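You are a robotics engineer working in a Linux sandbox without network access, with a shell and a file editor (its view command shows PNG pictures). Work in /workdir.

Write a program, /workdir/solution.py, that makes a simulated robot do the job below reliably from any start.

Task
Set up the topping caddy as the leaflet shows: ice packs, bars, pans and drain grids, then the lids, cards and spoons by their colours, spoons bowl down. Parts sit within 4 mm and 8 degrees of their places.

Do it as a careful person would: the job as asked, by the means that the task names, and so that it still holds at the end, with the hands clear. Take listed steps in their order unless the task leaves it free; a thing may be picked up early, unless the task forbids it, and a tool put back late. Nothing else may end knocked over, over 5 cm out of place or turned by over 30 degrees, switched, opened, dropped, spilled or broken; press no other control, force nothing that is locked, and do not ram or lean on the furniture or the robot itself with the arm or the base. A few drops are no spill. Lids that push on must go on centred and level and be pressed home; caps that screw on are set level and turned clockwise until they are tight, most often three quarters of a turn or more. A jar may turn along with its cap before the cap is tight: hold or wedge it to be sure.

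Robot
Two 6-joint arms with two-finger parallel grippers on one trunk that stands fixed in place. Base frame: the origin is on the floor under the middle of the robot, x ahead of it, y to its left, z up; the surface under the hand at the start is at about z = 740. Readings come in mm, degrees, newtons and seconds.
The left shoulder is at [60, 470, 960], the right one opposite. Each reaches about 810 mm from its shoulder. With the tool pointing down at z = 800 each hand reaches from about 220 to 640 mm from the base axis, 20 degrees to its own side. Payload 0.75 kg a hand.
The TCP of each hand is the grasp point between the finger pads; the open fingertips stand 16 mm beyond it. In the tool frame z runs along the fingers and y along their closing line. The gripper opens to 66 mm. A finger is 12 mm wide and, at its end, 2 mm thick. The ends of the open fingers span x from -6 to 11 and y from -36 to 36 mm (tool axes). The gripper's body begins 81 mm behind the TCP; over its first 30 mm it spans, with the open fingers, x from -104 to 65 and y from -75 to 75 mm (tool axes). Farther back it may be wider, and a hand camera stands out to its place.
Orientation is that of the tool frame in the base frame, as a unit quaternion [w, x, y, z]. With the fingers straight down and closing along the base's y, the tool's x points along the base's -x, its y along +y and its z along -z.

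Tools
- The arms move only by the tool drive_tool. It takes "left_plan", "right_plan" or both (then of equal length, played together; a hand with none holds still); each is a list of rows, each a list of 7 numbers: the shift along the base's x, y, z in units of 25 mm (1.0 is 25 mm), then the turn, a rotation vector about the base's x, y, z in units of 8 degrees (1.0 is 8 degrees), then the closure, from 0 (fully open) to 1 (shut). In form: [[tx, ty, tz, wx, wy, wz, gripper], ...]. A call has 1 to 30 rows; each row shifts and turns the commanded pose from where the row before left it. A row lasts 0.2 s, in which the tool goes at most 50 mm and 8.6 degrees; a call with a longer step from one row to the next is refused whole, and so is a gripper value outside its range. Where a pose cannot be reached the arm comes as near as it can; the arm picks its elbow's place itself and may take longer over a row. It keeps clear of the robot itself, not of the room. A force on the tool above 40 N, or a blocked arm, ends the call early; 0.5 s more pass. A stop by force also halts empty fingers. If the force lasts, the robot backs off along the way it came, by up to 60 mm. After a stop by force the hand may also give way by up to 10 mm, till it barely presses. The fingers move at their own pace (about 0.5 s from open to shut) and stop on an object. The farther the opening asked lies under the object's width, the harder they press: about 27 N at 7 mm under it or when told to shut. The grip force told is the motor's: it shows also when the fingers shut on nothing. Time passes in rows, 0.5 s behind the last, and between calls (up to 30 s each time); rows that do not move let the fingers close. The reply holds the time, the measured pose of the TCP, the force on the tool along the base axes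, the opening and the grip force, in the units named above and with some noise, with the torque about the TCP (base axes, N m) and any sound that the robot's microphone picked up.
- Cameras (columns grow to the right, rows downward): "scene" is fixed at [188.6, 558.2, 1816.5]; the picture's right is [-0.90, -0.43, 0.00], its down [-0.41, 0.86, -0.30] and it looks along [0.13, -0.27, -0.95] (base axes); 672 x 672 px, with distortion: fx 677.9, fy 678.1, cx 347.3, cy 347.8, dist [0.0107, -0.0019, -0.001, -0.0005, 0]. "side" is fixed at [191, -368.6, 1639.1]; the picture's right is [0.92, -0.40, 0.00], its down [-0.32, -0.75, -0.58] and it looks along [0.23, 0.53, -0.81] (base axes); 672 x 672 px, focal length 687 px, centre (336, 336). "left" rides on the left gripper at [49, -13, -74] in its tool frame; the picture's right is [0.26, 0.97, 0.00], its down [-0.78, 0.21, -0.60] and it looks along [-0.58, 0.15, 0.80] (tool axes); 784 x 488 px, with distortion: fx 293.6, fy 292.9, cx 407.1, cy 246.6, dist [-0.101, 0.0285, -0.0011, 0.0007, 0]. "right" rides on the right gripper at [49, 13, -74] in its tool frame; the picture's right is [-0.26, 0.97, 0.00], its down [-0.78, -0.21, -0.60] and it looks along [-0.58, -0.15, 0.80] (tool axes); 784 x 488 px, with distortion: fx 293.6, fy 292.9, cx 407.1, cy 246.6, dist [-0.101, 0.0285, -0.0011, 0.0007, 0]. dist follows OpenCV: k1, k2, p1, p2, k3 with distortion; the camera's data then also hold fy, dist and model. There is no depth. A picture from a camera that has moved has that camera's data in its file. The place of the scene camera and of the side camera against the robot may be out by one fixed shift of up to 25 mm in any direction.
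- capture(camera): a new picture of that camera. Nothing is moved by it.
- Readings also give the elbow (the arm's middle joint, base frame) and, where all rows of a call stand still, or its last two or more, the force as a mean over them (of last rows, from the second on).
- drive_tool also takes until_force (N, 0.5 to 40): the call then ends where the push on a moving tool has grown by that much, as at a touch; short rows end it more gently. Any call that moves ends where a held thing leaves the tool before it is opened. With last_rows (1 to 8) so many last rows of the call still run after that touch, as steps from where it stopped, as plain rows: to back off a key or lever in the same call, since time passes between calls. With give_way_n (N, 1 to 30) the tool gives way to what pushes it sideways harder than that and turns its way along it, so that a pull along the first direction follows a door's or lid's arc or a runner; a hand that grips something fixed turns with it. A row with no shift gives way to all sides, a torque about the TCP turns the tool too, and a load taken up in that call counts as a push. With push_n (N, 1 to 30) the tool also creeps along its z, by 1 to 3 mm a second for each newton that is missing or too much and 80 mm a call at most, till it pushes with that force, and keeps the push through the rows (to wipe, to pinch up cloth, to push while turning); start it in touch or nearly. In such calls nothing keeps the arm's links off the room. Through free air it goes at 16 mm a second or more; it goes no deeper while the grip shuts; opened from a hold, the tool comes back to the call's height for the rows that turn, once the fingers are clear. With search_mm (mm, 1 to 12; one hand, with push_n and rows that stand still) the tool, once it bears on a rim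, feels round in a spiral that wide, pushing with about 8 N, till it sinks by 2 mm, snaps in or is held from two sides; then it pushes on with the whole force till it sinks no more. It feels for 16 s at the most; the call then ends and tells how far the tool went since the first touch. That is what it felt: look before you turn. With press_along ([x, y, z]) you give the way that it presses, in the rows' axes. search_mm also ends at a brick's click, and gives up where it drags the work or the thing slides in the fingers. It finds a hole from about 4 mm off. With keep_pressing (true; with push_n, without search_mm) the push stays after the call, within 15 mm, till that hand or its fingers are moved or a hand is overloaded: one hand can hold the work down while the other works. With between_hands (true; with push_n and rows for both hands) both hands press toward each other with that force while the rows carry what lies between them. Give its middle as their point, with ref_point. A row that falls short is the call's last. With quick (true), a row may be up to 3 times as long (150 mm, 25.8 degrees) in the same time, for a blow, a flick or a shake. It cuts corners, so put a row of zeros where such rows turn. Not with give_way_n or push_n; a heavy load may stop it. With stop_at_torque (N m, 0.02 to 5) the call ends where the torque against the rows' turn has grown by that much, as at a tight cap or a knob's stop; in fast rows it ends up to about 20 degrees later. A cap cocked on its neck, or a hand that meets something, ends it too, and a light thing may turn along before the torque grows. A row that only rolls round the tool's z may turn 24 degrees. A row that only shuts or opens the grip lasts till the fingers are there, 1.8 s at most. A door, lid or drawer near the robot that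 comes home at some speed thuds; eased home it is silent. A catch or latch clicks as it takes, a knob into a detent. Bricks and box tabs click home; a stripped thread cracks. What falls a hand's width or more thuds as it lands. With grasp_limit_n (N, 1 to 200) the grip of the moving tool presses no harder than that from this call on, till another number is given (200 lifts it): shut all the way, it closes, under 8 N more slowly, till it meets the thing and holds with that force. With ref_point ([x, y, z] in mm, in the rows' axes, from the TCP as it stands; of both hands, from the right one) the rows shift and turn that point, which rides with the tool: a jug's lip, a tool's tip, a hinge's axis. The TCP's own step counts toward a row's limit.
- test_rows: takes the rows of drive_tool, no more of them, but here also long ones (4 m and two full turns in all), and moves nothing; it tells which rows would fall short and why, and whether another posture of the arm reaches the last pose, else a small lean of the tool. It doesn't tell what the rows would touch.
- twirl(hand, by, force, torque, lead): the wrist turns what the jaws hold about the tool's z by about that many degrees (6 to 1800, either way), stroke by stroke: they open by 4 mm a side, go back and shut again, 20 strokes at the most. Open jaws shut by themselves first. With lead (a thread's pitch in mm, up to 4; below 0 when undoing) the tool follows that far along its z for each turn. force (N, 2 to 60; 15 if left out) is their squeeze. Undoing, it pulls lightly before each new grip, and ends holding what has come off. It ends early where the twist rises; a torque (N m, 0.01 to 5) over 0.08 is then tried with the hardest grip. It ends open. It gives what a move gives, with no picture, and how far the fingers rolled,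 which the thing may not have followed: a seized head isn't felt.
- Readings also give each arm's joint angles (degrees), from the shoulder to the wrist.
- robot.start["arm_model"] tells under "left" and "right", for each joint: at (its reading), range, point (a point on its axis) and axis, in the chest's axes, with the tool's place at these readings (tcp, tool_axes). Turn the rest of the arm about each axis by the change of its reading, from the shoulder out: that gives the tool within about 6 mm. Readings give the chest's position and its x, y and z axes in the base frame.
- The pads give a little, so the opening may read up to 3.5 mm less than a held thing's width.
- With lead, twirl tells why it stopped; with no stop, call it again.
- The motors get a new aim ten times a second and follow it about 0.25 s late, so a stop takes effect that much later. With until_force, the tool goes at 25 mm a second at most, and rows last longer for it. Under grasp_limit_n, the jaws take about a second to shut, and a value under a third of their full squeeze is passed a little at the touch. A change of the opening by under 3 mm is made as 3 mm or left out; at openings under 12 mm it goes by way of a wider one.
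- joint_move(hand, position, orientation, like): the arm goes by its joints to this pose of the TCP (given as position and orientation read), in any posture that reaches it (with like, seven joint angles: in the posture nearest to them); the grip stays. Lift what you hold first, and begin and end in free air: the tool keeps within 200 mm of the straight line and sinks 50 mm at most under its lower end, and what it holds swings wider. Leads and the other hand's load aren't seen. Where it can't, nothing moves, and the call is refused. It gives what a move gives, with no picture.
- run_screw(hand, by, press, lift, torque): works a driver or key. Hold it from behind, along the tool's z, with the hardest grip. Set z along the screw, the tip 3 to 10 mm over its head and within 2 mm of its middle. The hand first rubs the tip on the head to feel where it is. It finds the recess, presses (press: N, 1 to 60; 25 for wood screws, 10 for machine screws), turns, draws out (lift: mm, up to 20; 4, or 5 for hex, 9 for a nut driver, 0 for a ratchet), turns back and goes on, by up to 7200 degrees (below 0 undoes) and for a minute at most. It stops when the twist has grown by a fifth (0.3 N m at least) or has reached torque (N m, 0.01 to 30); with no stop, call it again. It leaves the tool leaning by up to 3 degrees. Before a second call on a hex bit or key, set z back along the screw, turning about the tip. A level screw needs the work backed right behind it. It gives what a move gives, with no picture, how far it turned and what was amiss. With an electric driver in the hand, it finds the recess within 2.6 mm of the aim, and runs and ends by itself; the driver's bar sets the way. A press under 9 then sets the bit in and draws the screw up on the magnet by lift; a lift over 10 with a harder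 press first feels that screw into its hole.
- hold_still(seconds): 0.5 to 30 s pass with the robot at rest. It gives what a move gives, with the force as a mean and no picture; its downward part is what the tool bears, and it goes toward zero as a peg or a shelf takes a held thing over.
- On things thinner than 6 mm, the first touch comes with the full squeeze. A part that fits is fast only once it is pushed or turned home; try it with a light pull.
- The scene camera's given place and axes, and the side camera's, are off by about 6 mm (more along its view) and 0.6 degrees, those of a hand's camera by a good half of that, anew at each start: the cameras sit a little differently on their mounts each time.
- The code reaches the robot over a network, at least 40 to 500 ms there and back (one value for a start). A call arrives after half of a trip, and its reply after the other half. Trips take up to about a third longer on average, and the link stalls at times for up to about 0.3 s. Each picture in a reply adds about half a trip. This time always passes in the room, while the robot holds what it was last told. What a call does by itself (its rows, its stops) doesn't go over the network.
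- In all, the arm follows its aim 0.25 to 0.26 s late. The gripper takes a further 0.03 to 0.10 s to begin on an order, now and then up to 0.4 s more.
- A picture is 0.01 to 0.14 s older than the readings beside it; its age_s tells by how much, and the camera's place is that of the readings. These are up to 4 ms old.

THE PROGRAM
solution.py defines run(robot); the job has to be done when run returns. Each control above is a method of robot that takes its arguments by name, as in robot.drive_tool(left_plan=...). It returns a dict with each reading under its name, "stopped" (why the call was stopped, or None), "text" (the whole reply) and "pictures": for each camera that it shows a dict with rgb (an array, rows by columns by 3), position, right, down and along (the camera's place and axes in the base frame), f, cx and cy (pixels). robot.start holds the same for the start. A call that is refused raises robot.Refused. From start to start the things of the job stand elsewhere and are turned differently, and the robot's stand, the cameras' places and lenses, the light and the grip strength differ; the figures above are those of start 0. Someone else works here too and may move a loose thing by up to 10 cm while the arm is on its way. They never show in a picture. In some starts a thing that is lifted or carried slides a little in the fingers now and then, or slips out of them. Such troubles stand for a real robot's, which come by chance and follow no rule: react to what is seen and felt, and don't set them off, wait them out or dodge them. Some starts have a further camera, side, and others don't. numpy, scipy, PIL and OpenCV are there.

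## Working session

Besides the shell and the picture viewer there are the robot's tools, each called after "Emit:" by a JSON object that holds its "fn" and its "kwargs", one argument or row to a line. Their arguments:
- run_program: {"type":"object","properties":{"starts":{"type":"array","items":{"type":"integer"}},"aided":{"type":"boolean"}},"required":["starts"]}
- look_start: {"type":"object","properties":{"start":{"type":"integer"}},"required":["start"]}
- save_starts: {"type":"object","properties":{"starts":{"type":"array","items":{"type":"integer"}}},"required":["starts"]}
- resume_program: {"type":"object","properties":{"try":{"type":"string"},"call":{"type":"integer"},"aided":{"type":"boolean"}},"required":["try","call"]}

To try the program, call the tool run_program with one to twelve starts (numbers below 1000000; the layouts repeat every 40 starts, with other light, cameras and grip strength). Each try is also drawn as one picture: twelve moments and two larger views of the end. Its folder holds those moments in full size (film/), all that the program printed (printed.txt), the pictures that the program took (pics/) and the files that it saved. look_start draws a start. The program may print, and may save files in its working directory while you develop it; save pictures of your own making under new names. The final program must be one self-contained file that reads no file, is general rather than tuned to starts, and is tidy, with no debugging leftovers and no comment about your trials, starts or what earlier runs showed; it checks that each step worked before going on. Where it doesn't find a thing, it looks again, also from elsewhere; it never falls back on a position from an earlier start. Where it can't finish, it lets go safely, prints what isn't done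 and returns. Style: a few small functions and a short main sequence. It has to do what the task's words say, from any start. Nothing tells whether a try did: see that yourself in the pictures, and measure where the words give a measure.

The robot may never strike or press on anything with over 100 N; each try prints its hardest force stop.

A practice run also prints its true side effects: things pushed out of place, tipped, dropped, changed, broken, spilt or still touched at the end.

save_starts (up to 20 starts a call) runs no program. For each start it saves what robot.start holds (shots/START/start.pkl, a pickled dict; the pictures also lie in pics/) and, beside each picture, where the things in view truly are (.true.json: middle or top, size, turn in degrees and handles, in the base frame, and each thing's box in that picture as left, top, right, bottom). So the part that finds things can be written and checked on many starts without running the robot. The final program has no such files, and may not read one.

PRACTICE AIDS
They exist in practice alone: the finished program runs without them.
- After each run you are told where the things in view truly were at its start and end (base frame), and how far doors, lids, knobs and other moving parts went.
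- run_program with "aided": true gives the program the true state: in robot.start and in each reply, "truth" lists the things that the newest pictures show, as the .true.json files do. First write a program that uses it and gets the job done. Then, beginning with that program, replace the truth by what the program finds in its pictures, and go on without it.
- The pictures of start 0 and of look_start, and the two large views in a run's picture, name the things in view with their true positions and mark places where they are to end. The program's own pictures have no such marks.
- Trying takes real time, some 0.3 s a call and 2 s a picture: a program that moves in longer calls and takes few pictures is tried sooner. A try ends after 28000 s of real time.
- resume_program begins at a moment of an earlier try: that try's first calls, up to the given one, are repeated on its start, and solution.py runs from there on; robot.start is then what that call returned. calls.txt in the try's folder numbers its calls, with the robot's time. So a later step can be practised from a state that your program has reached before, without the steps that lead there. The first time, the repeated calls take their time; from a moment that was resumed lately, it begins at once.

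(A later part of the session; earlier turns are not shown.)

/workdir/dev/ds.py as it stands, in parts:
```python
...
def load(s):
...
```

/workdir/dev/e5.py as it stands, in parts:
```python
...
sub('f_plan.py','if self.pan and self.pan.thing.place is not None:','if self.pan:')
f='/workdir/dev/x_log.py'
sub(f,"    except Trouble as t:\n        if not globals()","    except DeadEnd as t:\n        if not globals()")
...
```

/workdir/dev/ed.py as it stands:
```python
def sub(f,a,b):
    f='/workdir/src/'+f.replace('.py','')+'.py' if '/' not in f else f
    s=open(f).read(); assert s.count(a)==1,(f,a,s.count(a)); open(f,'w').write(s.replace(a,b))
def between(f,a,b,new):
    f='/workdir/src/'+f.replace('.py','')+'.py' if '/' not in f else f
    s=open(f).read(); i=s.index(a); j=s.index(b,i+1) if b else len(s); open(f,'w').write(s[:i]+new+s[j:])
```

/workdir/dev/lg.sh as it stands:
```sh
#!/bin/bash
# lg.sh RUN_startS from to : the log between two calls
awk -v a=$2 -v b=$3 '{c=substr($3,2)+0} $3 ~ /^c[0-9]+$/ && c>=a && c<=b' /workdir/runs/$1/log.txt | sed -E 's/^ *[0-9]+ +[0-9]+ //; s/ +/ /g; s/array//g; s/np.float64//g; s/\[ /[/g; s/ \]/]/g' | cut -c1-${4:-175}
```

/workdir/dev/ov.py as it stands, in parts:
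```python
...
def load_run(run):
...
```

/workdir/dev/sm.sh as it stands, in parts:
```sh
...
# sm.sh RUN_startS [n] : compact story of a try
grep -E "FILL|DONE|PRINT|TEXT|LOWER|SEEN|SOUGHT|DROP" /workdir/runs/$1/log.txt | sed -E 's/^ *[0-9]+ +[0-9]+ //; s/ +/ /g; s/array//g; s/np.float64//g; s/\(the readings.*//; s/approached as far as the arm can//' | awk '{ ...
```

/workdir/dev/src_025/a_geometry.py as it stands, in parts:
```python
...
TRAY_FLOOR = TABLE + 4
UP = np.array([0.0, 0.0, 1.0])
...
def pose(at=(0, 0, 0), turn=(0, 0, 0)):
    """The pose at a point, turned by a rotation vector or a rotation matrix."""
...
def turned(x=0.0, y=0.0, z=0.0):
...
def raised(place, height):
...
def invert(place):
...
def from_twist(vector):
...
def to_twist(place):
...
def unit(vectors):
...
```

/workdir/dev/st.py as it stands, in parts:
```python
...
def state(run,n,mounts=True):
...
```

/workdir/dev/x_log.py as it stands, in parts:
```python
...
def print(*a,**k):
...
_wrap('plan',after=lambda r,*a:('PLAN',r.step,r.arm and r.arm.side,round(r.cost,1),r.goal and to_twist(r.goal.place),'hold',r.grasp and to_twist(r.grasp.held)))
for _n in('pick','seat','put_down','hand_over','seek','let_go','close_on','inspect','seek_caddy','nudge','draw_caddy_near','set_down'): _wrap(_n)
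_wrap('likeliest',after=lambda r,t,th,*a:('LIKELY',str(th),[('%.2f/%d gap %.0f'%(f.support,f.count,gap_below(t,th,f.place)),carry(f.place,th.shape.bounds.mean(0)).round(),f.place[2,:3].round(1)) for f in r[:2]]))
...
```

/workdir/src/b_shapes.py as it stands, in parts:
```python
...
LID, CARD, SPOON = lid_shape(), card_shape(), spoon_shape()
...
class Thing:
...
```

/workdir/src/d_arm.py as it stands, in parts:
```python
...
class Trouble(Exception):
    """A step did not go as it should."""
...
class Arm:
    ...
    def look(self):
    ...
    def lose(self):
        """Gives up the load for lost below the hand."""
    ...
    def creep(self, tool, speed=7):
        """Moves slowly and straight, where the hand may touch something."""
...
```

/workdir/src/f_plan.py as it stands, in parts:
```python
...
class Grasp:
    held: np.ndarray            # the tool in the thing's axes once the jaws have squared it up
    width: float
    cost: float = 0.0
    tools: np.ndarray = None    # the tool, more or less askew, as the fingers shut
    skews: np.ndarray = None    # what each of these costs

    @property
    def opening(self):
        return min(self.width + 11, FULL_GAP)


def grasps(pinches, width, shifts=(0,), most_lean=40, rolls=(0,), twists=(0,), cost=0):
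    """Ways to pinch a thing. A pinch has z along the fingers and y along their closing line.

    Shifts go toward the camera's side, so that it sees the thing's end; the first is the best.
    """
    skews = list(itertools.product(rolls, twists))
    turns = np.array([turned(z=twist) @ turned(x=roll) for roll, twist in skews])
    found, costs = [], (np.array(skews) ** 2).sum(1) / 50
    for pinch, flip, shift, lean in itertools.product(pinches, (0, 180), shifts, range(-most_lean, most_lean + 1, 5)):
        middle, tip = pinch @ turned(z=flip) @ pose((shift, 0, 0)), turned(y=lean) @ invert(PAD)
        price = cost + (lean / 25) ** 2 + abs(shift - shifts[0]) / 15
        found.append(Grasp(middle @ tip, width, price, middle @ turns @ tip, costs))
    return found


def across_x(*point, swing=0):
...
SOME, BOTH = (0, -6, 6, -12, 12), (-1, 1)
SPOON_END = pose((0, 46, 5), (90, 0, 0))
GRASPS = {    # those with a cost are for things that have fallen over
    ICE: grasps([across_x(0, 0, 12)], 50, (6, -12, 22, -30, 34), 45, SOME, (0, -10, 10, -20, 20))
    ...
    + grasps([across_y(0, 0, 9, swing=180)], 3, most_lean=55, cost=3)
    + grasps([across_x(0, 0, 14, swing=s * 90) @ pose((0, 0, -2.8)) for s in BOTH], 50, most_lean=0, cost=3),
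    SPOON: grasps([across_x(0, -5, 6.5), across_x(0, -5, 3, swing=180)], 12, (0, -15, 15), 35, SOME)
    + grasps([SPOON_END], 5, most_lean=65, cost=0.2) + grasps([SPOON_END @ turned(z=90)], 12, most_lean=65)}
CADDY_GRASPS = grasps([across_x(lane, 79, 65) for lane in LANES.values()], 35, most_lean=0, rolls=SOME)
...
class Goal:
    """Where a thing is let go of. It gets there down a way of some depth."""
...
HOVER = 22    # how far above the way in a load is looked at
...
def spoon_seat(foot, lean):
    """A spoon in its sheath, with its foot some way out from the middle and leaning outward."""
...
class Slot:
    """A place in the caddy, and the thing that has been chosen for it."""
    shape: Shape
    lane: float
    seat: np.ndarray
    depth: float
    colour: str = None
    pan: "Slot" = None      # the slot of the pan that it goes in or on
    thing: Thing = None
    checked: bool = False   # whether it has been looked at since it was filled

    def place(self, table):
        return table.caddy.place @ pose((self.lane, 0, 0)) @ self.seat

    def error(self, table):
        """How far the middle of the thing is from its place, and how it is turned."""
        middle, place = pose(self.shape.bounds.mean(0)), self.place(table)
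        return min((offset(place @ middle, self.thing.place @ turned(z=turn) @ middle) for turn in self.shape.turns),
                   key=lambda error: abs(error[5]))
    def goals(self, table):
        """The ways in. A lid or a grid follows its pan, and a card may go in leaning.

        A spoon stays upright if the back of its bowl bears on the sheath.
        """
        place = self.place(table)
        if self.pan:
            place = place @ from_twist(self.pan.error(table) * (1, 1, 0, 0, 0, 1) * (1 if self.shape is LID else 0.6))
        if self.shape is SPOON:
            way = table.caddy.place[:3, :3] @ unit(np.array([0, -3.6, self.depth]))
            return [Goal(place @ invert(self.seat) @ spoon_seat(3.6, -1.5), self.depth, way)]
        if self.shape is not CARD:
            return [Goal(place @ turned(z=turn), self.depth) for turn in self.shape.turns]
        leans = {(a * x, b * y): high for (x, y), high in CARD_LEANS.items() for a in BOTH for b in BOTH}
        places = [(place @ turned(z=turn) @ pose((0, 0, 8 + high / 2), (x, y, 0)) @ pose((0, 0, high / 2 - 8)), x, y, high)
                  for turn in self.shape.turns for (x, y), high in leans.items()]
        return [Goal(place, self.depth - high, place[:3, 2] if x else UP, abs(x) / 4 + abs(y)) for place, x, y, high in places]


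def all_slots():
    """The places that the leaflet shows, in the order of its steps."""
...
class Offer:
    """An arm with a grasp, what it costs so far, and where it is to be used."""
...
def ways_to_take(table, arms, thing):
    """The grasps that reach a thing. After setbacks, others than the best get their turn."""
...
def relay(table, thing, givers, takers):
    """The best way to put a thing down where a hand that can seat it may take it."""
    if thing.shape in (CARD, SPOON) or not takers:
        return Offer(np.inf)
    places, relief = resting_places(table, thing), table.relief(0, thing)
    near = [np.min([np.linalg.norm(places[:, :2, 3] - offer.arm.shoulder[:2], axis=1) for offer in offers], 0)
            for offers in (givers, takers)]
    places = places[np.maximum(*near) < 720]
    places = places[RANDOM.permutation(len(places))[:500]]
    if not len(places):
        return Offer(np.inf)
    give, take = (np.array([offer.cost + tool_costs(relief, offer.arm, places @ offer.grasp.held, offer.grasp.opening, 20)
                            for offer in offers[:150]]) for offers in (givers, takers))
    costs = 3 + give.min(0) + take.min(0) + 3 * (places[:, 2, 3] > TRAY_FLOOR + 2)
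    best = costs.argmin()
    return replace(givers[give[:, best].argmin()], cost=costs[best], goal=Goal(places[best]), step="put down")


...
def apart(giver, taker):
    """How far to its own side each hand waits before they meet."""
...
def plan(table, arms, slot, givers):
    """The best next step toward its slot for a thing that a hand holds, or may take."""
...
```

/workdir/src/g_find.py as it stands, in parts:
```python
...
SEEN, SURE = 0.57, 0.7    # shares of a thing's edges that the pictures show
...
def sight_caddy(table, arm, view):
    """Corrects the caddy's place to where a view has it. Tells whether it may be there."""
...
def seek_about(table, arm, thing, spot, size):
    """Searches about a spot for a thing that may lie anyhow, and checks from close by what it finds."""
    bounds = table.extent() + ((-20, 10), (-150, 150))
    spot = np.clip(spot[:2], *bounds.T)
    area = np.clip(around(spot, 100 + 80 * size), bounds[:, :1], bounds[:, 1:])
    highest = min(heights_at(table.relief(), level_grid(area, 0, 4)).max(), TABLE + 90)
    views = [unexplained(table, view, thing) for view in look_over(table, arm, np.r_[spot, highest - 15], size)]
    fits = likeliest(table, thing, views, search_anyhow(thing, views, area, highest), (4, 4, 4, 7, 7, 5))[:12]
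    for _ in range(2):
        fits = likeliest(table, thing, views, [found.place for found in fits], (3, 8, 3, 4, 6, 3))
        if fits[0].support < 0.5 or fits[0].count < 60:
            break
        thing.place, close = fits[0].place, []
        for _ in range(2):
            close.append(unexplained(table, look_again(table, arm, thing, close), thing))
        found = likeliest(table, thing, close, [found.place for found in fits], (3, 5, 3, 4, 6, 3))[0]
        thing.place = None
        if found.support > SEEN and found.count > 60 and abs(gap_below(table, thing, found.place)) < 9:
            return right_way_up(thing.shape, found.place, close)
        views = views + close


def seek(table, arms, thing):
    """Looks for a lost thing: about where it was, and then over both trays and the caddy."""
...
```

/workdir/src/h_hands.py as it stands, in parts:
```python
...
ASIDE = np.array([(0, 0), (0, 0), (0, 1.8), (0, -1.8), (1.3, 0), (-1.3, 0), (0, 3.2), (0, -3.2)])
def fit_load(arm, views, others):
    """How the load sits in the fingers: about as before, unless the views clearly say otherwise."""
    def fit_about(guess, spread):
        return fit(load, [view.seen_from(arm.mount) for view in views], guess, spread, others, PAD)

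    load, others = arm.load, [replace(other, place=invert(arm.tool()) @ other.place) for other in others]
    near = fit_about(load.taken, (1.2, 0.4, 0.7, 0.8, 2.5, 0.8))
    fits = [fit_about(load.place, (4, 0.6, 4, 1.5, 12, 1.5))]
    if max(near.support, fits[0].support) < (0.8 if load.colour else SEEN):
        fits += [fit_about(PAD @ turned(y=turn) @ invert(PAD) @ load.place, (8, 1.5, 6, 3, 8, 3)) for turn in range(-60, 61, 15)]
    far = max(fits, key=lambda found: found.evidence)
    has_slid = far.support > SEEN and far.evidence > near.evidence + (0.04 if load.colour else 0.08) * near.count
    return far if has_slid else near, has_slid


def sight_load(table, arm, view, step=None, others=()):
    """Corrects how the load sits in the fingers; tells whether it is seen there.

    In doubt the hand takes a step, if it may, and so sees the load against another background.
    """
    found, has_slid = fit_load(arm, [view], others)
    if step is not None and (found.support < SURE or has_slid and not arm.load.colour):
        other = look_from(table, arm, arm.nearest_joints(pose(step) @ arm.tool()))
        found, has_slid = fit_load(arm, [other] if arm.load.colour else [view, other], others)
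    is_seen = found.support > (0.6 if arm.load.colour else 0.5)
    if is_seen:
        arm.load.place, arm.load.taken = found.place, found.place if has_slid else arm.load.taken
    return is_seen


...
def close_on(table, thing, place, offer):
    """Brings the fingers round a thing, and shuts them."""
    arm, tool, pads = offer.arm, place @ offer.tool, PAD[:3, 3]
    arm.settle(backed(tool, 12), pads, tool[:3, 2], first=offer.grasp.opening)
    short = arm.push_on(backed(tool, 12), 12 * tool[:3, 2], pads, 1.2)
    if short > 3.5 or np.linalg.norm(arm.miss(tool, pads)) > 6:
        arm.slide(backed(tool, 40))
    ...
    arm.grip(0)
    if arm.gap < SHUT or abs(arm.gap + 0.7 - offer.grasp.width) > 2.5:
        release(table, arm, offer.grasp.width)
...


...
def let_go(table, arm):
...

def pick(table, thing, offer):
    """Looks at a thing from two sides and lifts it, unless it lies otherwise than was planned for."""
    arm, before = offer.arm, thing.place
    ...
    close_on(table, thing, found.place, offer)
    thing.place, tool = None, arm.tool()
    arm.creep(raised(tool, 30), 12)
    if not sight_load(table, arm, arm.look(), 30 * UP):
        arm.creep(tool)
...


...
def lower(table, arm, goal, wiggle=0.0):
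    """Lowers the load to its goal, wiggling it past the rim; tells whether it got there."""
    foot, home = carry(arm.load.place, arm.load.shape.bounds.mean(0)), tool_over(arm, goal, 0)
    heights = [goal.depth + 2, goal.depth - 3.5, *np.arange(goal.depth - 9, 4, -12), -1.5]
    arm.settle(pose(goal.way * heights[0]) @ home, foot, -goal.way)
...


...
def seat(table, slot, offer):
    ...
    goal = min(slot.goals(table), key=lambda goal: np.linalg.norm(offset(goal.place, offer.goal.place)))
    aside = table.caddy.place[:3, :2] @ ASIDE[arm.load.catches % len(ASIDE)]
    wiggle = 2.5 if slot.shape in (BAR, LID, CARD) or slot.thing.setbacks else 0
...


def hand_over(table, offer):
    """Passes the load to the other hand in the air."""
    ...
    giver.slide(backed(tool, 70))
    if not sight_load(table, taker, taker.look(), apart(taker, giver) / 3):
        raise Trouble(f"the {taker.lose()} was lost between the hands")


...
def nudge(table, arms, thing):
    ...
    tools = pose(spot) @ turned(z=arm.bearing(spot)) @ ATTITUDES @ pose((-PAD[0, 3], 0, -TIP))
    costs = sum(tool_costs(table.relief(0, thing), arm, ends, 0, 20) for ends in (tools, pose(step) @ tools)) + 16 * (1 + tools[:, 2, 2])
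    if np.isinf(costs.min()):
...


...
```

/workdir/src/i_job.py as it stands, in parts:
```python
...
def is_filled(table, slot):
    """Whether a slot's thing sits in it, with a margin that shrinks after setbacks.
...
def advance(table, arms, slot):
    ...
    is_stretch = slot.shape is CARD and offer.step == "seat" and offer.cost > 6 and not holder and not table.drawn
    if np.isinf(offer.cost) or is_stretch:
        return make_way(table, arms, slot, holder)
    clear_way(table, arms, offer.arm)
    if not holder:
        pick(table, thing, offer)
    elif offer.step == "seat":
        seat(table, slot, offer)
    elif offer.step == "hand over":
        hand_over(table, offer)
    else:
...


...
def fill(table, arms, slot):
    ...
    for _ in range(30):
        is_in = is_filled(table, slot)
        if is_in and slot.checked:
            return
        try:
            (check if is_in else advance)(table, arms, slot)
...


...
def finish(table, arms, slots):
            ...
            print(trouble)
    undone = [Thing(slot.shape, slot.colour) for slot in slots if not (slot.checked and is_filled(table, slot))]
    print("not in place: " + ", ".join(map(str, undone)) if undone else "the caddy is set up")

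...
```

```bash
cd /workdir/dev; for s in 43 49 54 59 67; do echo == $s; grep -E "SEEN.*spoon|LOWER.*spoon" ../runs/026_start$s/log.txt | sed -E 's/^ *[0-9]+ +[0-9]+ //; s/ +/ /g; s/array//g; s/np.float64//g; s/np.True_/T/; s/np.False_/F/; s/[(),'"'"']//g; s/\[ /[/g; s/ \]/]/g; s/ -> //; s/ spoon//' | cut -c1-110; done
```

```text
== 43
c685LOWER yellow T -1.1 true [-0.4 2.  -0.5] yaw -1.0 tilt 0
c691 SEEN yellow [-0.2 0.4 -0.4 -0.1 0.5 0.5] true [-0.4 2.  -0.5] yaw -1.0 tilt 1
c733LOWER green T -1.9 true [-1.  1.6 1.5] yaw -1.0 tilt 1
c739 SEEN green [-1.6 -0.1 -0. -0.8 -0.4 1.1] true [-1.  1.6 -0.5] yaw 0.0 tilt 1
c781LOWER red T 0.0 true [-77.5 4.8 -1.5] yaw 0.0 tilt 7
c791 SEEN red [-0.6 0.1 0.2 -0.6 0.3 -0.3] true [-77.5 4.8 -1.5] yaw 0.0 tilt 7
c814 SEEN yellow [-0.2 1.6 -4.2 -5.5 0.8 1.7] true [0.2 5.  -0.5] yaw -1.0 tilt 7
c837LOWER yellow T 1.5 true [0.4 0.8 -0.5] yaw -2.0 tilt 1
c843 SEEN yellow [-0.1 0.2 1. 0.8 -0.4 0.7] true [0.4 0.8 0.5] yaw -2.0 tilt 1
c846 SEEN green [-1.6 -0.2 -4.2 -5.9 -0.7 1.4] true [-1.5 4.8 -1.5] yaw 0.0 tilt 7
c871LOWER green T 0.6 true [0.7 0.3 -0.5] yaw -1.0 tilt 1
c879 SEEN green [-0.3 0.6 0.5 0.8 0.5 1.4] true [-0.3 0.5 0.5] yaw -1.0 tilt 1
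c882 SEEN red [-1. 0.4 -1.4 -0.6 1.9 -0.8] true [-76.3 0.5 0.5] yaw -1.0 tilt 1
c903 SEEN yellow [-1.4 -0.3 -0. -0. -0.8 -0.2] true [0.6 1.8 -0.5] yaw -2.0 tilt 1
c906 SEEN green [-0. 0.6 0.1 1. 1.2 1.7] true [-0.3 0.5 0.5] yaw -1.0 tilt 1
c909 SEEN red [-1. 0. -0.8 -1.3 1.6 -0.4] true [-76.3 0.5 0.5] yaw -1.0 tilt 1
== 49
c645LOWER yellow T 2.8 true [0.5 -0.8 -0.5] yaw 1.0 tilt 1
c651 SEEN yellow [1.8 -0.1 -0.3 -0.4 -0. 0.8] true [0.  1.4 -0.5] yaw 0.0 tilt 1
c693LOWER green T -3.6 true [-0.5 0.9 -0.5] yaw 1.0 tilt 0
c699 SEEN green [0.3 -0.3 -0. -0. -0.4 0.7] true [-0.5 0.9 -0.5] yaw 1.0 tilt 0
c742LOWER red T -0.8 true [-76.7 4.  -0.5] yaw 0.0 tilt 7
c748 SEEN red [0.4 -0.2 0.4 -0.2 -0. 0.5] true [-76.7 4.  -0.5] yaw 0.0 tilt 7
c769 SEEN yellow [-3. 1.2 -1.1 -4.4 2.1 -3.2] true [0.3 2.4 -0.5] yaw 0.0 tilt 3
c772 SEEN green [0.7 -1.1 -3.6 -6. -4.8 2.3] true [-0.7 4.  -0.5] yaw 0.0 tilt 7
c798LOWER green T -2.3 true [-0.5 0.9 0.5] yaw 1.0 tilt 0
c806 SEEN green [-0. 0.4 0.4 -0.4 0.1 1.] true [-1.5 1.1 -0.5] yaw 1.0 tilt 0
c809 SEEN red [1.1 0. 0.1 -0.3 -0.5 1.5] true [-77.5 1.1 -0.5] yaw 1.0 tilt 0
c830 SEEN yellow [1.8 -5. -4.9 -7.1 0. 0.8] true [-0.2 4.6 -0.5] yaw 0.0 tilt 7
c853LOWER yellow T 1.4 true [-1.  -2.5 2.5] yaw 1.0 tilt 3
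c859 SEEN yellow [4.8 -2.7 -0.5 0.4 12.2 -6.1] true [7.  0.6 -0.5] yaw -4.0 tilt 9
c921LOWER yellow T -1.2 true [-1.7 -1.2 5.5] yaw -9.0 tilt 1
c927 SEEN yellow [-1.2 -0.4 -2.6 -6.9 2.9 -2.] true [-0.4 3.6 -1.5] yaw 0.0 tilt 7
c930 SEEN green [-1.3 0.4 -1.5 -1. 1.6 0.3] true [-1.3 2.1 -0.5] yaw 1.0 tilt 2
c933 SEEN red [0.1 -0.6 -0.8 -1.5 -0.5 0.3] true [-77.3 2.1 -0.5] yaw 1.0 tilt 2
c954 SEEN yellow [2.1 -4.9 -5.9 -5.8 0.6 0.] true [-0.4 3.6 -1.5] yaw 0.0 tilt 7
c957 SEEN green [-2.1 -1.2 -2. 0.8 5.8 -1.9] true [-1.3 2.1 -0.5] yaw 1.0 tilt 2
c960 SEEN red [0.1 -0.2 -0.8 -1.4 0.1 0.9] true [-77.3 2.1 -0.5] yaw 1.0 tilt 2
== 54
c736LOWER yellow False 59.2 true [-2.1 -4.  76.5] yaw 2.0 tilt 1
c750LOWER yellow T 1.8 true [0.4 0.3 -0.5] yaw 1.0 tilt 1
c757 SEEN yellow [1. 1.5 1. 0.6 -0.6 -0.3] true [0.4 0.3 0.5] yaw 1.0 tilt 1
c796LOWER green T 1.3 true [0.9 0.6 -0.5] yaw 0.0 tilt 1
c803 SEEN green [0.4 -0.1 -0.6 0.3 1. 0.3] true [-0.2 1.5 -0.5] yaw 0.0 tilt 1
c843LOWER red T 6.6 true [-76.2 1.5 -0.5] yaw 0.0 tilt 1
c849 SEEN red [1.2 0.8 1.7 1.1 0.3 0.5] true [-76.2 1.5 -0.5] yaw 0.0 tilt 1
c874 SEEN yellow [0.7 -0.7 1. -1.4 -5.4 -2.4] true [0.3 1.3 -0.5] yaw 0.0 tilt 0
c877 SEEN green [-0.2 0.9 -0.4 1.4 -11.4 -0.4] true [-0.2 1.5 -0.5] yaw 0.0 tilt 1
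c880 SEEN red [-0.2 -0.1 1.3 1.4 -0.4 -0.6] true [-76.2 1.5 -0.5] yaw 0.0 tilt 1
== 59
c711LOWER yellow T -1.4 true [-1.1 -0.  8.5] yaw 2.0 tilt 1
c717 SEEN yellow [-0.9 -1.1 -2.7 -6.8 0.6 -2.5] true [-0.6 2.9 -0.5] yaw 0.0 tilt 6
c741LOWER yellow T -4.6 true [-0.4 -2.2 2.5] yaw 1.0 tilt 3
c751 SEEN yellow [7.9 -0.7 -2.5 -9.1 -15.8 -10.6] true [7.4 2.7 -2.5] yaw -1.0 tilt 14
c785LOWER yellow T -5.4 true [-0.8 1.9 4.5] yaw 0.0 tilt 3
c791 SEEN yellow [0.7 -0.6 -2.9 -7.3 -1.1 2.5] true [-1.6 3.1 -1.5] yaw 0.0 tilt 7
c814LOWER yellow T -4.4 true [-1.  1.  4.5] yaw 2.0 tilt 2
c820 SEEN yellow [0.1 -1.1 -2.8 -7.4 0.5 2.5] true [-1.6 3.1 -1.5] yaw 1.0 tilt 7
c843LOWER yellow T -4.2 true [0.2 1.8 5.5] yaw 0.0 tilt 3
c849 SEEN yellow [1.6 -0.9 -2.2 -7.8 0.7 1.6] true [0.3 2.8 -0.5] yaw 0.0 tilt 7
c891LOWER green T -4.0 true [-1.2 0.1 1.5] yaw 1.0 tilt 0
c897 SEEN green [-0.1 -0.1 -0.1 -1.1 0. 0.2] true [-1.  1.1 -0.5] yaw 0.0 tilt 1
c936LOWER red T -0.9 true [-77.  1.1 -0.5] yaw 0.0 tilt 1
c942 SEEN red [-2. -0.6 -3.2 -7.1 4. 0.1] true [-77.  1.1 -0.5] yaw 0.0 tilt 1
c970LOWER red T -1.0 true [-77.  1.1 -0.5] yaw 0.0 tilt 1
c976 SEEN red [1.8 -0.2 0. 1.5 -0.3 1.8] true [-77.  1.1 -0.5] yaw 0.0 tilt 1
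c997 SEEN yellow [1.4 -2.7 -3.5 -9.7 0.7 1.2] true [0.3 2.8 -0.5] yaw 0.0 tilt 7
c1020LOWER yellow T 0.0 true [0.7 -1.3 -0.5] yaw 1.0 tilt 1
c1026 SEEN yellow [2.2 -0.3 1.4 0.5 0.4 0.4] true [0.7 -1.3 0.5] yaw 1.0 tilt 1
c1029 SEEN green [0.1 0.8 -0.1 -1.8 0.2 0.3] true [-1.  1.1 -0.5] yaw 0.0 tilt 1
c1032 SEEN red [0.7 -0.4 0.2 -0.3 -0.2 1.4] true [-77.  1.1 -0.5] yaw 0.0 tilt 1
c1054 SEEN yellow [2.1 -0.8 1.5 0.7 0.3 0.6] true [0.7 -1.3 0.5] yaw 1.0 tilt 1
c1057 SEEN green [-0.2 0.9 -0.8 -1.8 -0.2 0.9] true [-1.  1.1 -0.5] yaw 0.0 tilt 1
c1060 SEEN red [1.2 -2.8 0.4 -3.4 -2.9 3.5] true [-77.  1.1 -0.5] yaw 0.0 tilt 1
== 67
c791LOWER yellow T -0.7 true [-0.7 0.1 -0.5] yaw 0.0 tilt 0
c797 SEEN yellow [0.9 -0.2 -1.7 -3.1 -0.6 1.] true [-0.4 2.  -0.5] yaw 0.0 tilt 3
c839LOWER green T 1.5 true [-1.4 -0.3 -0.5] yaw 0.0 tilt 1
c845 SEEN green [-0.8 1.2 -1.9 -2.7 0. 1.8] true [-1.8 2.8 -0.5] yaw 0.0 tilt 3
c882LOWER red False 60.5 true [-77.8 2.8 -0.5] yaw 0.0 tilt 3
c898LOWER red T 2.7 true [-77.8 2.8 -0.5] yaw 0.0 tilt 3
c904 SEEN red [-3.1 1.6 -2.4 -7.5 -0. 2.7] true [-77.8 2.8 -0.5] yaw 0.0 tilt 3
c930LOWER red T 3.0 true [-83.7 4.  -1.5] yaw 1.0 tilt 12
c936 SEEN red [0.7 -0.5 -1.1 -0.3 0.5 -1.4] true [-83.7 4.  -1.5] yaw 1.0 tilt 12
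c958 SEEN yellow [-0.9 1.4 -3.6 -4.5 2.9 0.6] true [-1.1 3.2 -0.5] yaw 0.0 tilt 5
c981LOWER yellow T 4.5 true [-0.1 -2.1 -0.5] yaw 1.0 tilt 2
c987 SEEN yellow [0. -0. -0.5 -2.3 -1.1 0.3] true [-0.5 1.  -0.5] yaw 1.0 tilt 2
c992 SEEN green [-8.8 -0.4 -4.5 -6.3 2.9 8.6] true [-7.7 4.  -1.5] yaw 2.0 tilt 12
c1094LOWER green T -4.8 true [-2.2 0.8 1.5] yaw 0.0 tilt 0
c1100 SEEN green [-1. 0.6 -0.7 -1.8 0.1 1.] true [-2.  1.8 -0.5] yaw 1.0 tilt 1
c1103 SEEN red [0.8 -0.4 -1.5 -2. 0.3 -2.2] true [-78.  1.8 -0.5] yaw 1.0 tilt 1
c1125 SEEN yellow [0.9 -0.1 -2.8 -3.4 -0.9 1.4] true [-0.4 2.  -0.5] yaw 1.0 tilt 3
c1129 SEEN green [-1.9 0.8 -0.6 -1.5 0. 0.4] true [-2.  1.8 -0.5] yaw 1.0 tilt 1
c1132 SEEN red [2.7 2.5 -1.6 -2.7 -1.5 -0.6] true [-78.  1.8 -0.5] yaw 1.0 tilt 1
```

```bash
cd /workdir/dev; ./lg.sh 026_start59 717 743 170 | grep -vE "plan $|pick $|seat $|close_on $"
```

```text
c717 fit#625 caddy pic [717] sup 0.91 n 255 [0.4 0.3 -0.9 -0.4 -0. 0.2]
c717 fit#626 yellow spoon pic [715, 717] sup 0.15 n 99 [-0.1 -0. 1.2 -1.8 0.4 -1.4]
c717 fit#627 yellow spoon pic [715, 717] sup 0.78 n 93 [-0.9 -1.1 -2.7 -6.8 0.6 -2.5]
c717 fit#628 yellow spoon pic [715, 717] sup 0.09 n 101 [-0.7 8.9 3.1 0.1 0.3 -0.6]
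c717 SEEN yellow spoon [-0.9 -1.1 -2.7 -6.8 0.6 -2.5] true (([-0.6, 2.9, -0.5]), 'yaw', 0.0, 'tilt', 6)
c717 PRINT the yellow spoon does not sit right
c717 -> ('PLAN', 'seat', 'left', (0.3), ([444.9, 95.8, 813. , 65. , 77.4, 76.]), 'hold', ([0. , 57. , 7.6, 69.3, 69.3, -69.3]))
c718 L follow [449.5 153.5 878.8] d 30 miss [-0.8 0.1 -2.1] [0.1 0.2 0.2] q [-26 26 100 -52 46 -26] gap 65.8 F [-1 0 2]
c720 L follow [436.1 98.1 923.3] d 73 miss [-0.5 -1.3 0.8] [-0.2 -0. 0.] q [-48 33 68 8 72 -60] gap 65.8 F [-4 4 0]
c721 fit#629 yellow spoon pic [719, 721] sup 0.88 n 90 [-0.3 -0.6 -0.8 1. -0.9 -0.5]
c721 fit#630 yellow spoon pic [719, 721] sup 0.94 n 89 [1.7 -0.8 -0.9 1.1 -1.5 1.8]
c721 fit#631 yellow spoon pic [719, 721] sup 0.88 n 91 [-0.3 -0.6 -0.8 1. -1.2 -0.4]
c721 fit#632 yellow spoon pic [721] sup 0.72 n 32 [-0. -0. 0. 0. -0. -0.]
c722 L settle [439.6 95.9 889.3] d 35 miss [-0.9 -0.2 -0.9] [0.2 0.1 0.] q [-47 36 70 7 68 -58] gap 23.0 F [0 0 1]
c723 L go_on 6 miss [-0.3 0.1 -0.] [0.1 0.3 -0.1] q [-47.1 36.3 69.7 6.7 67.4 -57.7] F [0 0 2]
c724 L go_on 4 miss [0.3 -0. 0.7] [0. 0.1 -0.] q [-46.9 36.5 69.9 6.7 66.7 -57.7] F [0 -2 1]
c725 L go_on 12 miss [-0.3 0.3 0.4] [0.2 0.1 -0.1] q [-46.9 37.5 70.6 6.9 65.2 -57.8] F [0 0 2]
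c726 L grip 0 gap 10.9 force 32.8 moved [0.1 0.6 0.4 -0. 0.1 -0.2]
c727 L creep [443.2 98.1 898.] d 30 miss [-0. 0.3 -0.6] [-0.1 0.1 0.2] q [-47 36 68 7 70 -58] gap 10.8 F [1 -3 -2]
c728 fit#633 yellow spoon pic [728] sup 0.65 n 63 [-0.1 0.3 -0.1 -0.7 -2.2 0.]
c728 fit#634 yellow spoon pic [728] sup 0.74 n 61 [1. 0.2 2.5 -0.9 -3.4 0.2]
c728 fit#635 yellow spoon pic [728] sup 0.27 n 48 [-0.9 0.8 -3.1 -1.4 -2.6 -1.9]
c728 fit#636 yellow spoon pic [728] sup 0.29 n 24 [-2.3 -0.4 -0.2 1.3 0.8 1.9]
c728 fit#637 yellow spoon pic [728] sup 0.44 n 18 [-3.3 0.2 -1.5 -0.2 0.9 0.5]
c728 fit#638 yellow spoon pic [728] sup 0.74 n 61 [0.4 0.5 3.6 -0.9 11.7 0.7]
c728 fit#639 yellow spoon pic [728] sup 0.73 n 62 [0.1 0.5 3.9 -0.8 -3.2 0.8]
c728 fit#640 yellow spoon pic [728] sup 0.21 n 90 [4.6 0. 2.6 0.1 -2.4 0.4]
c728 fit#641 yellow spoon pic [728] sup 0.14 n 105 [-2.6 0.5 2.5 0.7 -4.5 -0.6]
c728 fit#642 yellow spoon pic [728] sup 0.12 n 125 [0.8 0. 0.1 0.8 -0. -0.7]
c728 fit#643 yellow spoon pic [728] sup 0.14 n 109 [-1.6 0.1 2.8 0.8 -2.4 -1.4]
c728 -> ('PLAN', 'seat', 'left', (0.2), ([444.9, 95.8, 813. , 65. , 77.4, 76.]), 'hold', ([-0. , 59.7, 9.1, 72.4, 71.6, -68.4]))
c729 L follow [459.3 98.2 952.5] d 57 miss [-0.9 0.7 -1.2] [0. 0.1 0.2] q [-43 45 41 -1 95 -54] gap 10.8 F [7 -7 1]
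c730 fit#644 yellow spoon pic [730] sup 0.78 n 63 [0.1 -0.1 0.3 -0. 1.6 -0.]
c730 fit#645 yellow spoon pic [730] sup 0.78 n 64 [-1.7 0.2 3.4 -0. 2.2 -0.]
c730 fit#646 yellow spoon pic [730] sup 0.29 n 56 [6.4 -0.4 0.8 -0.5 2.2 -1.1]
c730 fit#647 yellow spoon pic [730] sup 0.54 n 37 [10.1 -0.3 0.1 -2.5 7.7 -1.2]
c730 fit#648 yellow spoon pic [730] sup 0.36 n 22 [-2. -0. -0.8 0.3 -6.4 -0.]
c730 fit#649 yellow spoon pic [730] sup 0.43 n 49 [1. 0.1 -3.1 -1. 7.9 -0.4]
c730 fit#650 yellow spoon pic [730] sup 0.78 n 67 [-4.7 1. 2.3 0.6 3.8 -1.5]
c730 fit#651 yellow spoon pic [730] sup 0.30 n 80 [1.6 0.3 1.4 0.6 -4.5 0.1]
c730 fit#652 yellow spoon pic [730] sup 0.14 n 113 [4.3 -0.1 1.8 0.9 -1.2 -0.3]
c730 fit#653 yellow spoon pic [730] sup 0.13 n 121 [5.4 -0.3 2.3 1. -1.1 -0.8]
c730 fit#654 yellow spoon pic [730] sup 0.15 n 104 [5.8 -0.4 2.5 0.8 -0.8 -1.2]
c730 fit#655 caddy pic [730] sup 0.94 n 303 [-0.8 -0.1 -1. -0.2 0.1 -0.2]
c730 lower 
c731 L settle [462.3 99.4 937.] d 14 miss [-0.4 0.1 -0.2] [-0.1 0.1 0.] q [-43 44 45 0 91 -53] gap 10.8 F [7 -7 1]
c732 L go_on 3 miss [-0.7 0.4 0.1] [-0.1 0.1 0.1] q [-43.1 43.8 46. -0.2 90.4 -53.1] F [8 -6 0]
c733 L go_on 2 miss [0.1 -0.2 1.2] [-0.1 0. 0.1] q [-43.3 43.8 46.2 -0.1 90.2 -53.3] F [7 -7 1]
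c734 L go_on 5 miss [-2.6 0.3 -0.8] [0.2 0.3 0.] q [-43.5 43.5 48.2 -0.1 88.9 -53.3] F [0 0 -2]
c735 L go_on 5 miss [-0.8 -0.7 5.7] [-0.1 -0.1 0.] q [-43.4 43.4 48.2 -0.1 88.5 -53.3] F [1 -1 0]
c736 L go_on 0 miss [-0.3 -1.2 2.1] [-0.2 -0.2 0.1] q [-43.5 43.4 48.8 -0.1 87.7 -53.3] F [4 -4 1]
c737 L go_on 12 miss [0.6 0.2 -3.9] [-0. -0.1 0.4] q [-43.4 43.9 51.4 -0. 84.9 -53.4] F [0 0 2]
c738 L go_on 12 miss [1. 2.2 -4.1] [-0. -0.1 0.6] q [-43.3 43.8 53.9 -0. 82.5 -53.4] F [3 -1 1]
c739 L go_on 12 miss [1.4 1.9 -0.8] [0. -0.1 0.7] q [-43.3 44.2 54.8 -0. 81.1 -53.4] F [1 0 1]
c740 L go_on 14 miss [1.9 2. -0.8] [-0.1 -0.2 0.8] q [-43.4 44.7 56.8 0. 78.5 -53.5] F [2 1 1]
c741 fit#656 yellow spoon pic [741] sup 0.69 n 39 [0.3 -0.1 0.1 -0.1 0.6 -0.]
c741 fit#657 yellow spoon pic [741] sup 0.74 n 39 [-0.7 -0.1 1.7 -0.2 0.3 -0.]
c741 fit#658 yellow spoon pic [741] sup 0.47 n 38 [8.2 -0.6 5. -0.4 -2.9 -2.6]
c741 fit#659 yellow spoon pic [741] sup 0.00 n 0 [0. 0. -0. 0. 0. 0.]
c741 fit#660 yellow spoon pic [741] sup 0.00 n 0 [0. 0. -0. 0. 0. 0.]
c741 fit#661 yellow spoon pic [741] sup 0.00 n 0 [0. 0. -0. 0. 0. 0.]
c741 fit#662 yellow spoon pic [741] sup 0.79 n 38 [-1.1 -0.1 2.4 -0.1 0.8 -0.1]
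c741 fit#663 yellow spoon pic [741] sup 0.51 n 53 [-0.8 -0.4 4.2 1.8 -6.6 -0.2]
c741 fit#664 yellow spoon pic [741] sup 0.12 n 119 [4.3 -0.4 1.6 1.2 -1. -0.7]
c741 fit#665 yellow spoon pic [741] sup 0.15 n 121 [7.2 -0.7 -0.5 0.8 0.9 -1.]
c741 fit#666 yellow spoon pic [741] sup 0.17 n 100 [6.4 -0.7 1.4 0.8 0. -1.4]
c741 -> ('LOWER', 'yellow spoon', np.True_, (-4.6), 'true', (([-0.4, -2.2, 2.5]), 'yaw', 1.0, 'tilt', 3))
c741 let_go 
c742 L grip 41 gap 40.8 force 0.1 moved [2.4 -0.9 1.9 -0.1 0.2 0.2]
c743 L creep [458.1 99.9 891.] d 22 miss [-1. -0.5 -0.] [-0.1 -0.2 -0.1] q [-43 44 55 0 81 -53] gap 40.8 F [2 -1 -2]
```

```bash
cd /workdir/dev; for s in 43 44 49 54 59 67 71; do echo == $s; grep -E "LOWER', '(bar|.*card|.*lid).*False|LOWER', 'bar.*True.*true', \(|SEEN bar" ../runs/026_start$s/log.txt | sed -E 's/^ *[0-9]+ +[0-9]+ //; s/ +/ /g; s/array//g; s/np.float64//g; s/np.True_/T/; s/np.False_/F/; s/[(),'"'"']//g; s/\[ /[/g; s/ \]/]/g; s/ -> //; s/ spoon//' | cut -c1-110; done; grep -B1 "does not sit right" ../runs/026_start*/log.txt | grep SEEN | grep -v spoon | sed -E 's/ +/ /g; s/array//g; s/np.float64//g' | cut -c9-170
```

```text
== 43
c198LOWER bar F 4.2 true [-0.5 -0.5 37.] yaw 0.0 tilt 2
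c206LOWER bar T 0.3 true [0.3 -1.7 34.] yaw 0.0 tilt 5
c212 SEEN bar [0.1 0.5 -0.3 -0. -0.4 -0.] true [-0.1 1.4 0.] yaw 0.0 tilt 0
c240LOWER bar T 2.0 true [-76.1 1.4 0.] yaw 0.0 tilt 0
c265LOWER bar T 1.1 true [0.2 -4.2 63.] yaw -1.0 tilt 2
c271 SEEN bar [0.2 0.2 0.1 0.1 -0.1 -0.3] true [0.  -0.1 0.] yaw -1.0 tilt 0
c572LOWER yellow card False 12.5 true [-2.2 1.4 36.] yaw 0.0 tilt 0
== 44
c227LOWER bar T 0.7 true [0.7 2.3 34.] yaw 0.0 tilt 2
c233 SEEN bar [0.2 1.3 0.4 -0.3 -1.1 0.2] true [0.5 0.3 0.] yaw 0.0 tilt 0
c284LOWER bar T -0.6 true [-75.5 0.3 0.] yaw 0.0 tilt 0
c306LOWER bar T 0.8 true [0.7 -0.3 35.] yaw 0.0 tilt 1
c312 SEEN bar [-0. 0.4 0.7 -0.8 -0.6 0.1] true [0.8 0.6 0.] yaw 0.0 tilt 0
c559LOWER green lid F 5.0 true [1.6 -0.1 3.5] yaw 1.0 tilt 2
c619LOWER yellow card False 11.8 true [-1.1 -0.5 37.] yaw 0.0 tilt 0
c627LOWER yellow card False 12.2 true [-0.  0.4 39.] yaw 1.0 tilt 1
c635LOWER yellow card False 12.1 true [-0.1 -0.6 37.] yaw 1.0 tilt 1
== 49
c177LOWER bar T 0.2 true [-0.7 -0.8 35.] yaw 1.0 tilt 1
c183 SEEN bar [-0.2 -0.8 0.2 0. -2.4 0.1] true [-0.4 0.2 0.] yaw 0.0 tilt 0
c202LOWER bar T 0.9 true [-76.4 0.2 0.] yaw 0.0 tilt 0
c225LOWER bar T 0.0 true [-0.8 0.6 35.] yaw -1.0 tilt 3
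c231 SEEN bar [0.2 0.2 0.8 -0.7 -0.5 0.3] true [0.2 0.4 0.] yaw 0.0 tilt 0
== 54
c199LOWER bar False 13.3 true [0.7 1.5 33.] yaw 0.0 tilt 1
c208LOWER bar F 4.7 true [0.1 -1.6 33.] yaw 0.0 tilt 1
c218LOWER bar F 4.9 true [-0.2 0.4 36.] yaw 0.0 tilt 5
c231LOWER bar T 1.9 true [0.4 -4.6 34.] yaw 1.0 tilt 5
c237 SEEN bar [-0.2 -3.4 6.5 -5.8 -2.9 0.] true [-0.6 -4.7 6.] yaw 0.0 tilt 6
c256LOWER bar T -0.3 true [1.  -1.5 33.] yaw 0.0 tilt 0
c262 SEEN bar [-1.1 -0.4 -0.1 0.1 2.5 -0.4] true [-1.1 -0.7 0.] yaw 0.0 tilt 0
c292LOWER bar T 0.1 true [-77.1 -0.7 0.] yaw 0.0 tilt 0
c318LOWER bar False 7.2 true [0.3 0.7 33.] yaw 0.0 tilt 1
c328LOWER bar T 2.0 true [0.3 0.7 65.] yaw 0.0 tilt 4
c334 SEEN bar [-0.4 0.9 -0. 0. 0.8 -0.3] true [-0.8 1.6 0.] yaw 0.0 tilt 0
== 59
c225LOWER bar T 1.1 true [-0.4 0.1 34.] yaw 0.0 tilt 1
c231 SEEN bar [-0.3 -0.8 0.3 0.3 -0.2 -0.3] true [-0.5 -0.9 0.] yaw 0.0 tilt 0
c251LOWER bar T 1.8 true [-76.5 -0.9 0.] yaw 0.0 tilt 0
c273LOWER bar T 2.6 true [-0.7 -1.8 35.] yaw 0.0 tilt 1
c279 SEEN bar [-0.1 -0.4 -0.1 -0.1 -1.8 -0.3] true [-0.4 0.2 0.] yaw 0.0 tilt 0
c597LOWER yellow card False 13.8 true [1.3 0.7 33.] yaw 0.0 tilt 1
== 67
c206LOWER bar False 5.0 true [1.7 0.4 33.] yaw 1.0 tilt 4
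c215LOWER bar False 5.5 true [-1.6 -1.  32.] yaw 1.0 tilt 5
c224LOWER bar False 6.2 true [-1.2 0.9 37.] yaw 1.0 tilt 5
c232LOWER bar F 4.8 true [-1.2 0.9 39.] yaw 1.0 tilt 6
c242LOWER bar T -0.4 true [-49.5 20.6 66.] yaw -24.0 tilt 5
c266LOWER bar F 4.3 true [-1.6 -1.  64.] yaw 1.0 tilt 1
c274LOWER bar T 3.9 true [-0.9 -3.2 36.] yaw 1.0 tilt 6
c280 SEEN bar [0.7 -1.4 6.8 -6.1 -0.3 0.] true [0.7 -5.5 6.] yaw 1.0 tilt 6
c300LOWER bar T 0.3 true [-0.8 -2.2 35.] yaw 0.0 tilt 1
c306 SEEN bar [0.6 -0.1 1.1 0.5 -1.4 -0.] true [0.4 -1.4 0.] yaw 0.0 tilt 0
c326LOWER bar T 0.9 true [-75.6 -1.4 0.] yaw 0.0 tilt 0
c349LOWER bar T 0.0 true [-0.5 -1.4 31.] yaw 1.0 tilt 4
c355 SEEN bar [1.2 -0.1 -0.2 -0.2 -1. -0.2] true [-0.1 0.5 0.] yaw 0.0 tilt 0
c727LOWER red card False 6.8 true [-73.9 0.1 0.] yaw 0.0 tilt 0
c736LOWER red card False 15.2 true [-74.1 -0.9 0.] yaw 0.0 tilt 0
== 71
c208LOWER bar T 0.8 true [-0.4 1.4 31.] yaw 1.0 tilt 1
c214 SEEN bar [-1. -0.5 0. -0.1 2.5 0.1] true [-0.6 -0.6 0.] yaw 0.0 tilt 0
c236LOWER bar T -0.4 true [-76.6 -0.6 0.] yaw 0.0 tilt 0
c261LOWER bar False 7.7 true [-2.2 0.9 62.] yaw 0.0 tilt 1
c269LOWER bar T -0.8 true [0.6 -1.3 32.] yaw 0.0 tilt 6
c275 SEEN bar [-0.9 -0.7 -0.3 0.1 2.2 -0.1] true [-0.3 -0.3 0.] yaw 0.0 tilt 0
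c507LOWER yellow lid F 3.7 true [-2.8 -1.1 4.5] yaw 0.0 tilt 0
c618LOWER green card False 12.5 true [-0.7 0.8 39.] yaw 0.0 tilt 1
026_start49/log.txt- 788 1681 c751 SEEN yellow lid [ 3.1 -0.8 0.4 0.6 -1. 1. ] true (([ 3.1, -0.9, 0.5]), 'yaw', 1.0, 'tilt', 0)
026_start54/log.txt- 308 537 c237 SEEN bar [-0.2 -3.4 6.5 -5.8 -2.9 0. ] true (([-0.6, -4.7, 6. ]), 'yaw', 0.0, 'tilt', 6)
026_start59/log.txt-1003 2087 c985 SEEN red lid [-0.8 -3. 0.2 0.2 -0.4 -0.1] true (([-74.1, -1.2, 0.5]), 'yaw', 0.0, 'tilt', 0)
026_start67/log.txt- 406 749 c280 SEEN bar [ 0.7 -1.4 6.8 -6.1 -0.3 0. ] true (([ 0.7, -5.5, 6. ]), 'yaw', 1.0, 'tilt', 6)
```

```bash
cd /workdir/dev; cat > /tmp/e7.py <<'EOF'
import sys; sys.path.insert(0,'/workdir/dev')
from ed import *
# grasps
sub('f_plan','''def grasps(pinches, width, shifts=(0,), most_lean=40, rolls=(0,), twists=(0,), cost=0):''','''def grasps(pinches, width, shifts=(0,), most_lean=40, rolls=(0,), twists=(0,), cost=0, blind=0):''')
sub('f_plan','''    Shifts go toward the camera's side, so that it sees the thing's end; the first is the best.
''','''    Shifts go toward the camera's side, so that it sees the thing's end; the first is the best.
    Blind is the cost of a lean that hides the thing behind the fingers.
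''')
sub('f_plan','''abs(shift - shifts[0]) / 15''','''abs(shift - shifts[0]) / 15 + blind * (lean > 5)''')
sub('f_plan','''    + grasps([across_x(0, 0, 14, swing=s * 90) @ pose((0, 0, -2.8)) for s in BOTH], 50, most_lean=0, cost=3),''',
'''    + grasps([CARD_FACE[s] @ pose((0, 0, -2.8)) for s in BOTH], 50, most_lean=35, cost=3)
    + grasps([CARD_FACE[s] @ pose((0, 0, -4.4)) for s in BOTH], 50, most_lean=35, cost=5),''')
sub('f_plan','''SPOON_END = pose((0, 46, 5), (90, 0, 0))
''','''SPOON_END, CARD_FACE = pose((0, 46, 5), (90, 0, 0)), {s: across_x(0, 0, 14, swing=s * 90) for s in BOTH}
''')
sub('f_plan','''    + grasps([SPOON_END], 5, most_lean=65, cost=0.2) + grasps([SPOON_END @ turned(z=90)], 12, most_lean=65)}''',
'''    + grasps([SPOON_END], 5, most_lean=65, cost=0.2, blind=1)
    + grasps([SPOON_END @ turned(z=90)], 12, most_lean=65, blind=1)}''')
sub('f_plan','''    cost: float = 0.0


HOVER''','''    cost: float = 0.0
    press: float = 1.5    # how far beyond it the hand aims


HOVER''')
sub('f_plan','''        if self.pan:
            place = place @ from_twist(self.pan.error(table) * (1, 1, 0, 0, 0, 1) * (1 if self.shape is LID else 0.6))
        if self.shape is SPOON:
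            way = table.caddy.place[:3, :3] @ unit(np.array([0, -3.6, self.depth]))
            return [Goal(place @ invert(self.seat) @ spoon_seat(3.6, -1.5), self.depth, way)]
        if self.shape is not CARD:
            return [Goal(place @ turned(z=turn), self.depth) for turn in self.shape.turns]''',
'''        x, y, *_, yaw = self.pan.error(table) if self.pan else (0, -3.6 * (self.shape is SPOON), 0)
        way = table.caddy.place[:3, :3] @ unit(np.array([x, y, self.depth]))
        if self.shape is SPOON:
            return [Goal(place @ invert(self.seat) @ spoon_seat(-y, -1.5), self.depth, way, press=4)]
        if self.shape is not CARD:
            return [Goal(place @ turned(z=turn + yaw), self.depth, way) for turn in self.shape.turns]''')
sub('f_plan','''A lid or a grid follows its pan, and a card may go in leaning.''','''A lid or a grid comes in where its pan is, and a card may go in leaning.''')
sub('f_plan','''    checked: bool = False   # whether it has been looked at since it was filled
''','''    checked: bool = False   # whether it has been looked at since it was filled,
    done: bool = False      # and found well
''')
sub('f_plan','''    costs = 3 + give.min(0) + take.min(0) + 3 * (places[:, 2, 3] > TRAY_FLOOR + 2)''','''    costs = 3 + give.min(0) + take.min(0) + 3 * (places[:, 2, 3] > TRAY_FLOOR + 2)
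    costs += np.maximum(410 - places[:, 0, 3], 0) / 30    # away from the table's edge''')
# hands
sub('h_hands','far.evidence > near.evidence + (0.04 if load.colour else 0.08) * near.count','far.evidence > near.evidence + 6 + (0.02 if load.colour else 0.05) * near.count')
sub('h_hands','''tells whether it is seen there.

    In doubt''','''tells whether it may be there.

    In doubt''')
sub('h_hands','''    if step is not None and (found.support < SURE or''','''    if step is not None and found.count > 25 and (found.support < SURE or''')
sub('h_hands','''    is_seen = found.support > (0.6 if arm.load.colour else 0.5)
    if is_seen:
        arm.load.place, arm.load.taken = found.place, found.place if has_slid else arm.load.taken
    return is_seen''','''    is_seen = found.support > (0.6 if arm.load.colour else 0.5)
    if is_seen and found.count > 25:
        arm.load.place, arm.load.taken = found.place, found.place if has_slid else arm.load.taken
    return is_seen or found.count <= 25''')
sub('h_hands','offer.grasp.width) > 2.5:','offer.grasp.width) > 2.5 + offer.grasp.width / 30:')
sub('h_hands','''def pick(table, thing, offer):
    """Looks at a thing from two sides and lifts it, unless it lies otherwise than was planned for."""''','''def take(table, thing, offer):
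    """Looks at a thing from two sides and grips it, unless it lies otherwise than was planned for."""''')
sub('h_hands','''    thing.place, tool = None, arm.tool()
    arm.creep(raised(tool, 30), 12)
''','''    thing.place = None


def lift(table, arm):
    thing, tool = arm.load.thing, arm.tool()
    arm.creep(raised(tool, 30), 12)
''')
sub('h_hands','4, -12), -1.5]','4, -12), -goal.press]')
sub('h_hands','''def hand_over(''','''def straighten(table, slot, offer):
    """Sets a spoon upright without taking it out of its sheath."""
    sight_caddy(table, offer.arm, offer.arm.look())
    lower(table, offer.arm, replace(slot.goals(table)[0], depth=10))
    let_go(table, offer.arm)
    slot.thing.place, slot.checked = slot.place(table), False


def hand_over(''')
sub('h_hands','''    if not sight_load(table, taker, taker.look(), apart(taker, giver) / 3):
        raise Trouble(f"the {taker.lose()} was lost between the hands")''','''    sight_load(table, taker, taker.look(), apart(taker, giver) / 3)''')
sub('h_hands','for ends in (tools, pose(step) @ tools))','for ends in (raised(tools, 4), pose(step + 4 * UP) @ tools))')
# job
sub('i_job','''    if not holder:
        pick(table, thing, offer)
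''','''    if not holder:
        is_sheathed = slot.shape is SPOON and offer.step == "seat" and abs(slot.error(table)).max() < 25
        take(table, thing, offer)
        if offer.arm.load:
            straighten(table, slot, offer) if is_sheathed else lift(table, offer.arm)
''')
sub('i_job','''    if np.isinf(offer.cost) or is_stretch:''','''    if np.isinf(offer.cost) or is_stretch or holder and holder.load.catches == len(ASIDE):''')
sub('i_job','''        is_in = is_filled(table, slot)
        if is_in and slot.checked:
''','''        is_in = is_filled(table, slot)
        slot.done = is_in and slot.checked
        if slot.done:
''')
sub('i_job','if not (slot.checked and is_filled(table, slot))]','if not slot.done]')
sub('h_hands','ASIDE[arm.load.catches % len(ASIDE)]','ASIDE[arm.load.catches]')
sub('/workdir/dev/x_log.py',"for _n in('pick',","for _n in('take','straighten',")
EOF
python /tmp/e7.py; cat > /tmp/v5.py <<'EOF'
import sys; sys.path.insert(0,'/workdir/dev')
from st import *
d,F,TR=load_run('026_start44'); n=len(F)-1
t,arms,F=state('026_start44',n)
f=max([f for f in F[-14:] if f['who']=='likeliest'],key=lambda f:f['count']*(f['support']-.45)); pl=f['place']
slots=all_slots(); sl=[s for s in slots if s.shape is CARD][2]
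for roll in (0,180):
    mid=pose(CARD.bounds.mean(0)); th=Thing(CARD,'red',pl@mid@turned(y=roll)@invert(mid)); t.things.append(th); sl.thing=th; print(to_twist(th.place@mid),th.place[:3,2])
    t0=time.time(); o=plan(t,arms,sl,ways_to_take(t,arms,th))
    for k in range(4):
        print(o.step,o.arm and o.arm.side,o.cost,o.grasp and to_twist(o.grasp.held),o.goal and to_twist(o.goal.place),'%.0fs'%(time.time()-t0)); th.place=None
        if o.step!='hand over': break
        o=plan(t,arms,sl,[Offer(0,o.taker.arm,Grasp(o.taker.grasp.held,o.taker.grasp.width))])
    t.things.remove(th)
EOF
timeout 300 python /tmp/v5.py
```

```text
[693.58 472.41 755.84  68.42  70.26  70.54] [1.   0.03 0.  ]
seat None inf None None 1s
[693.58 472.41 755.84  70.18 -68.27 -68.07] [-1.   -0.03 -0.  ]
seat None inf None None 1s
```

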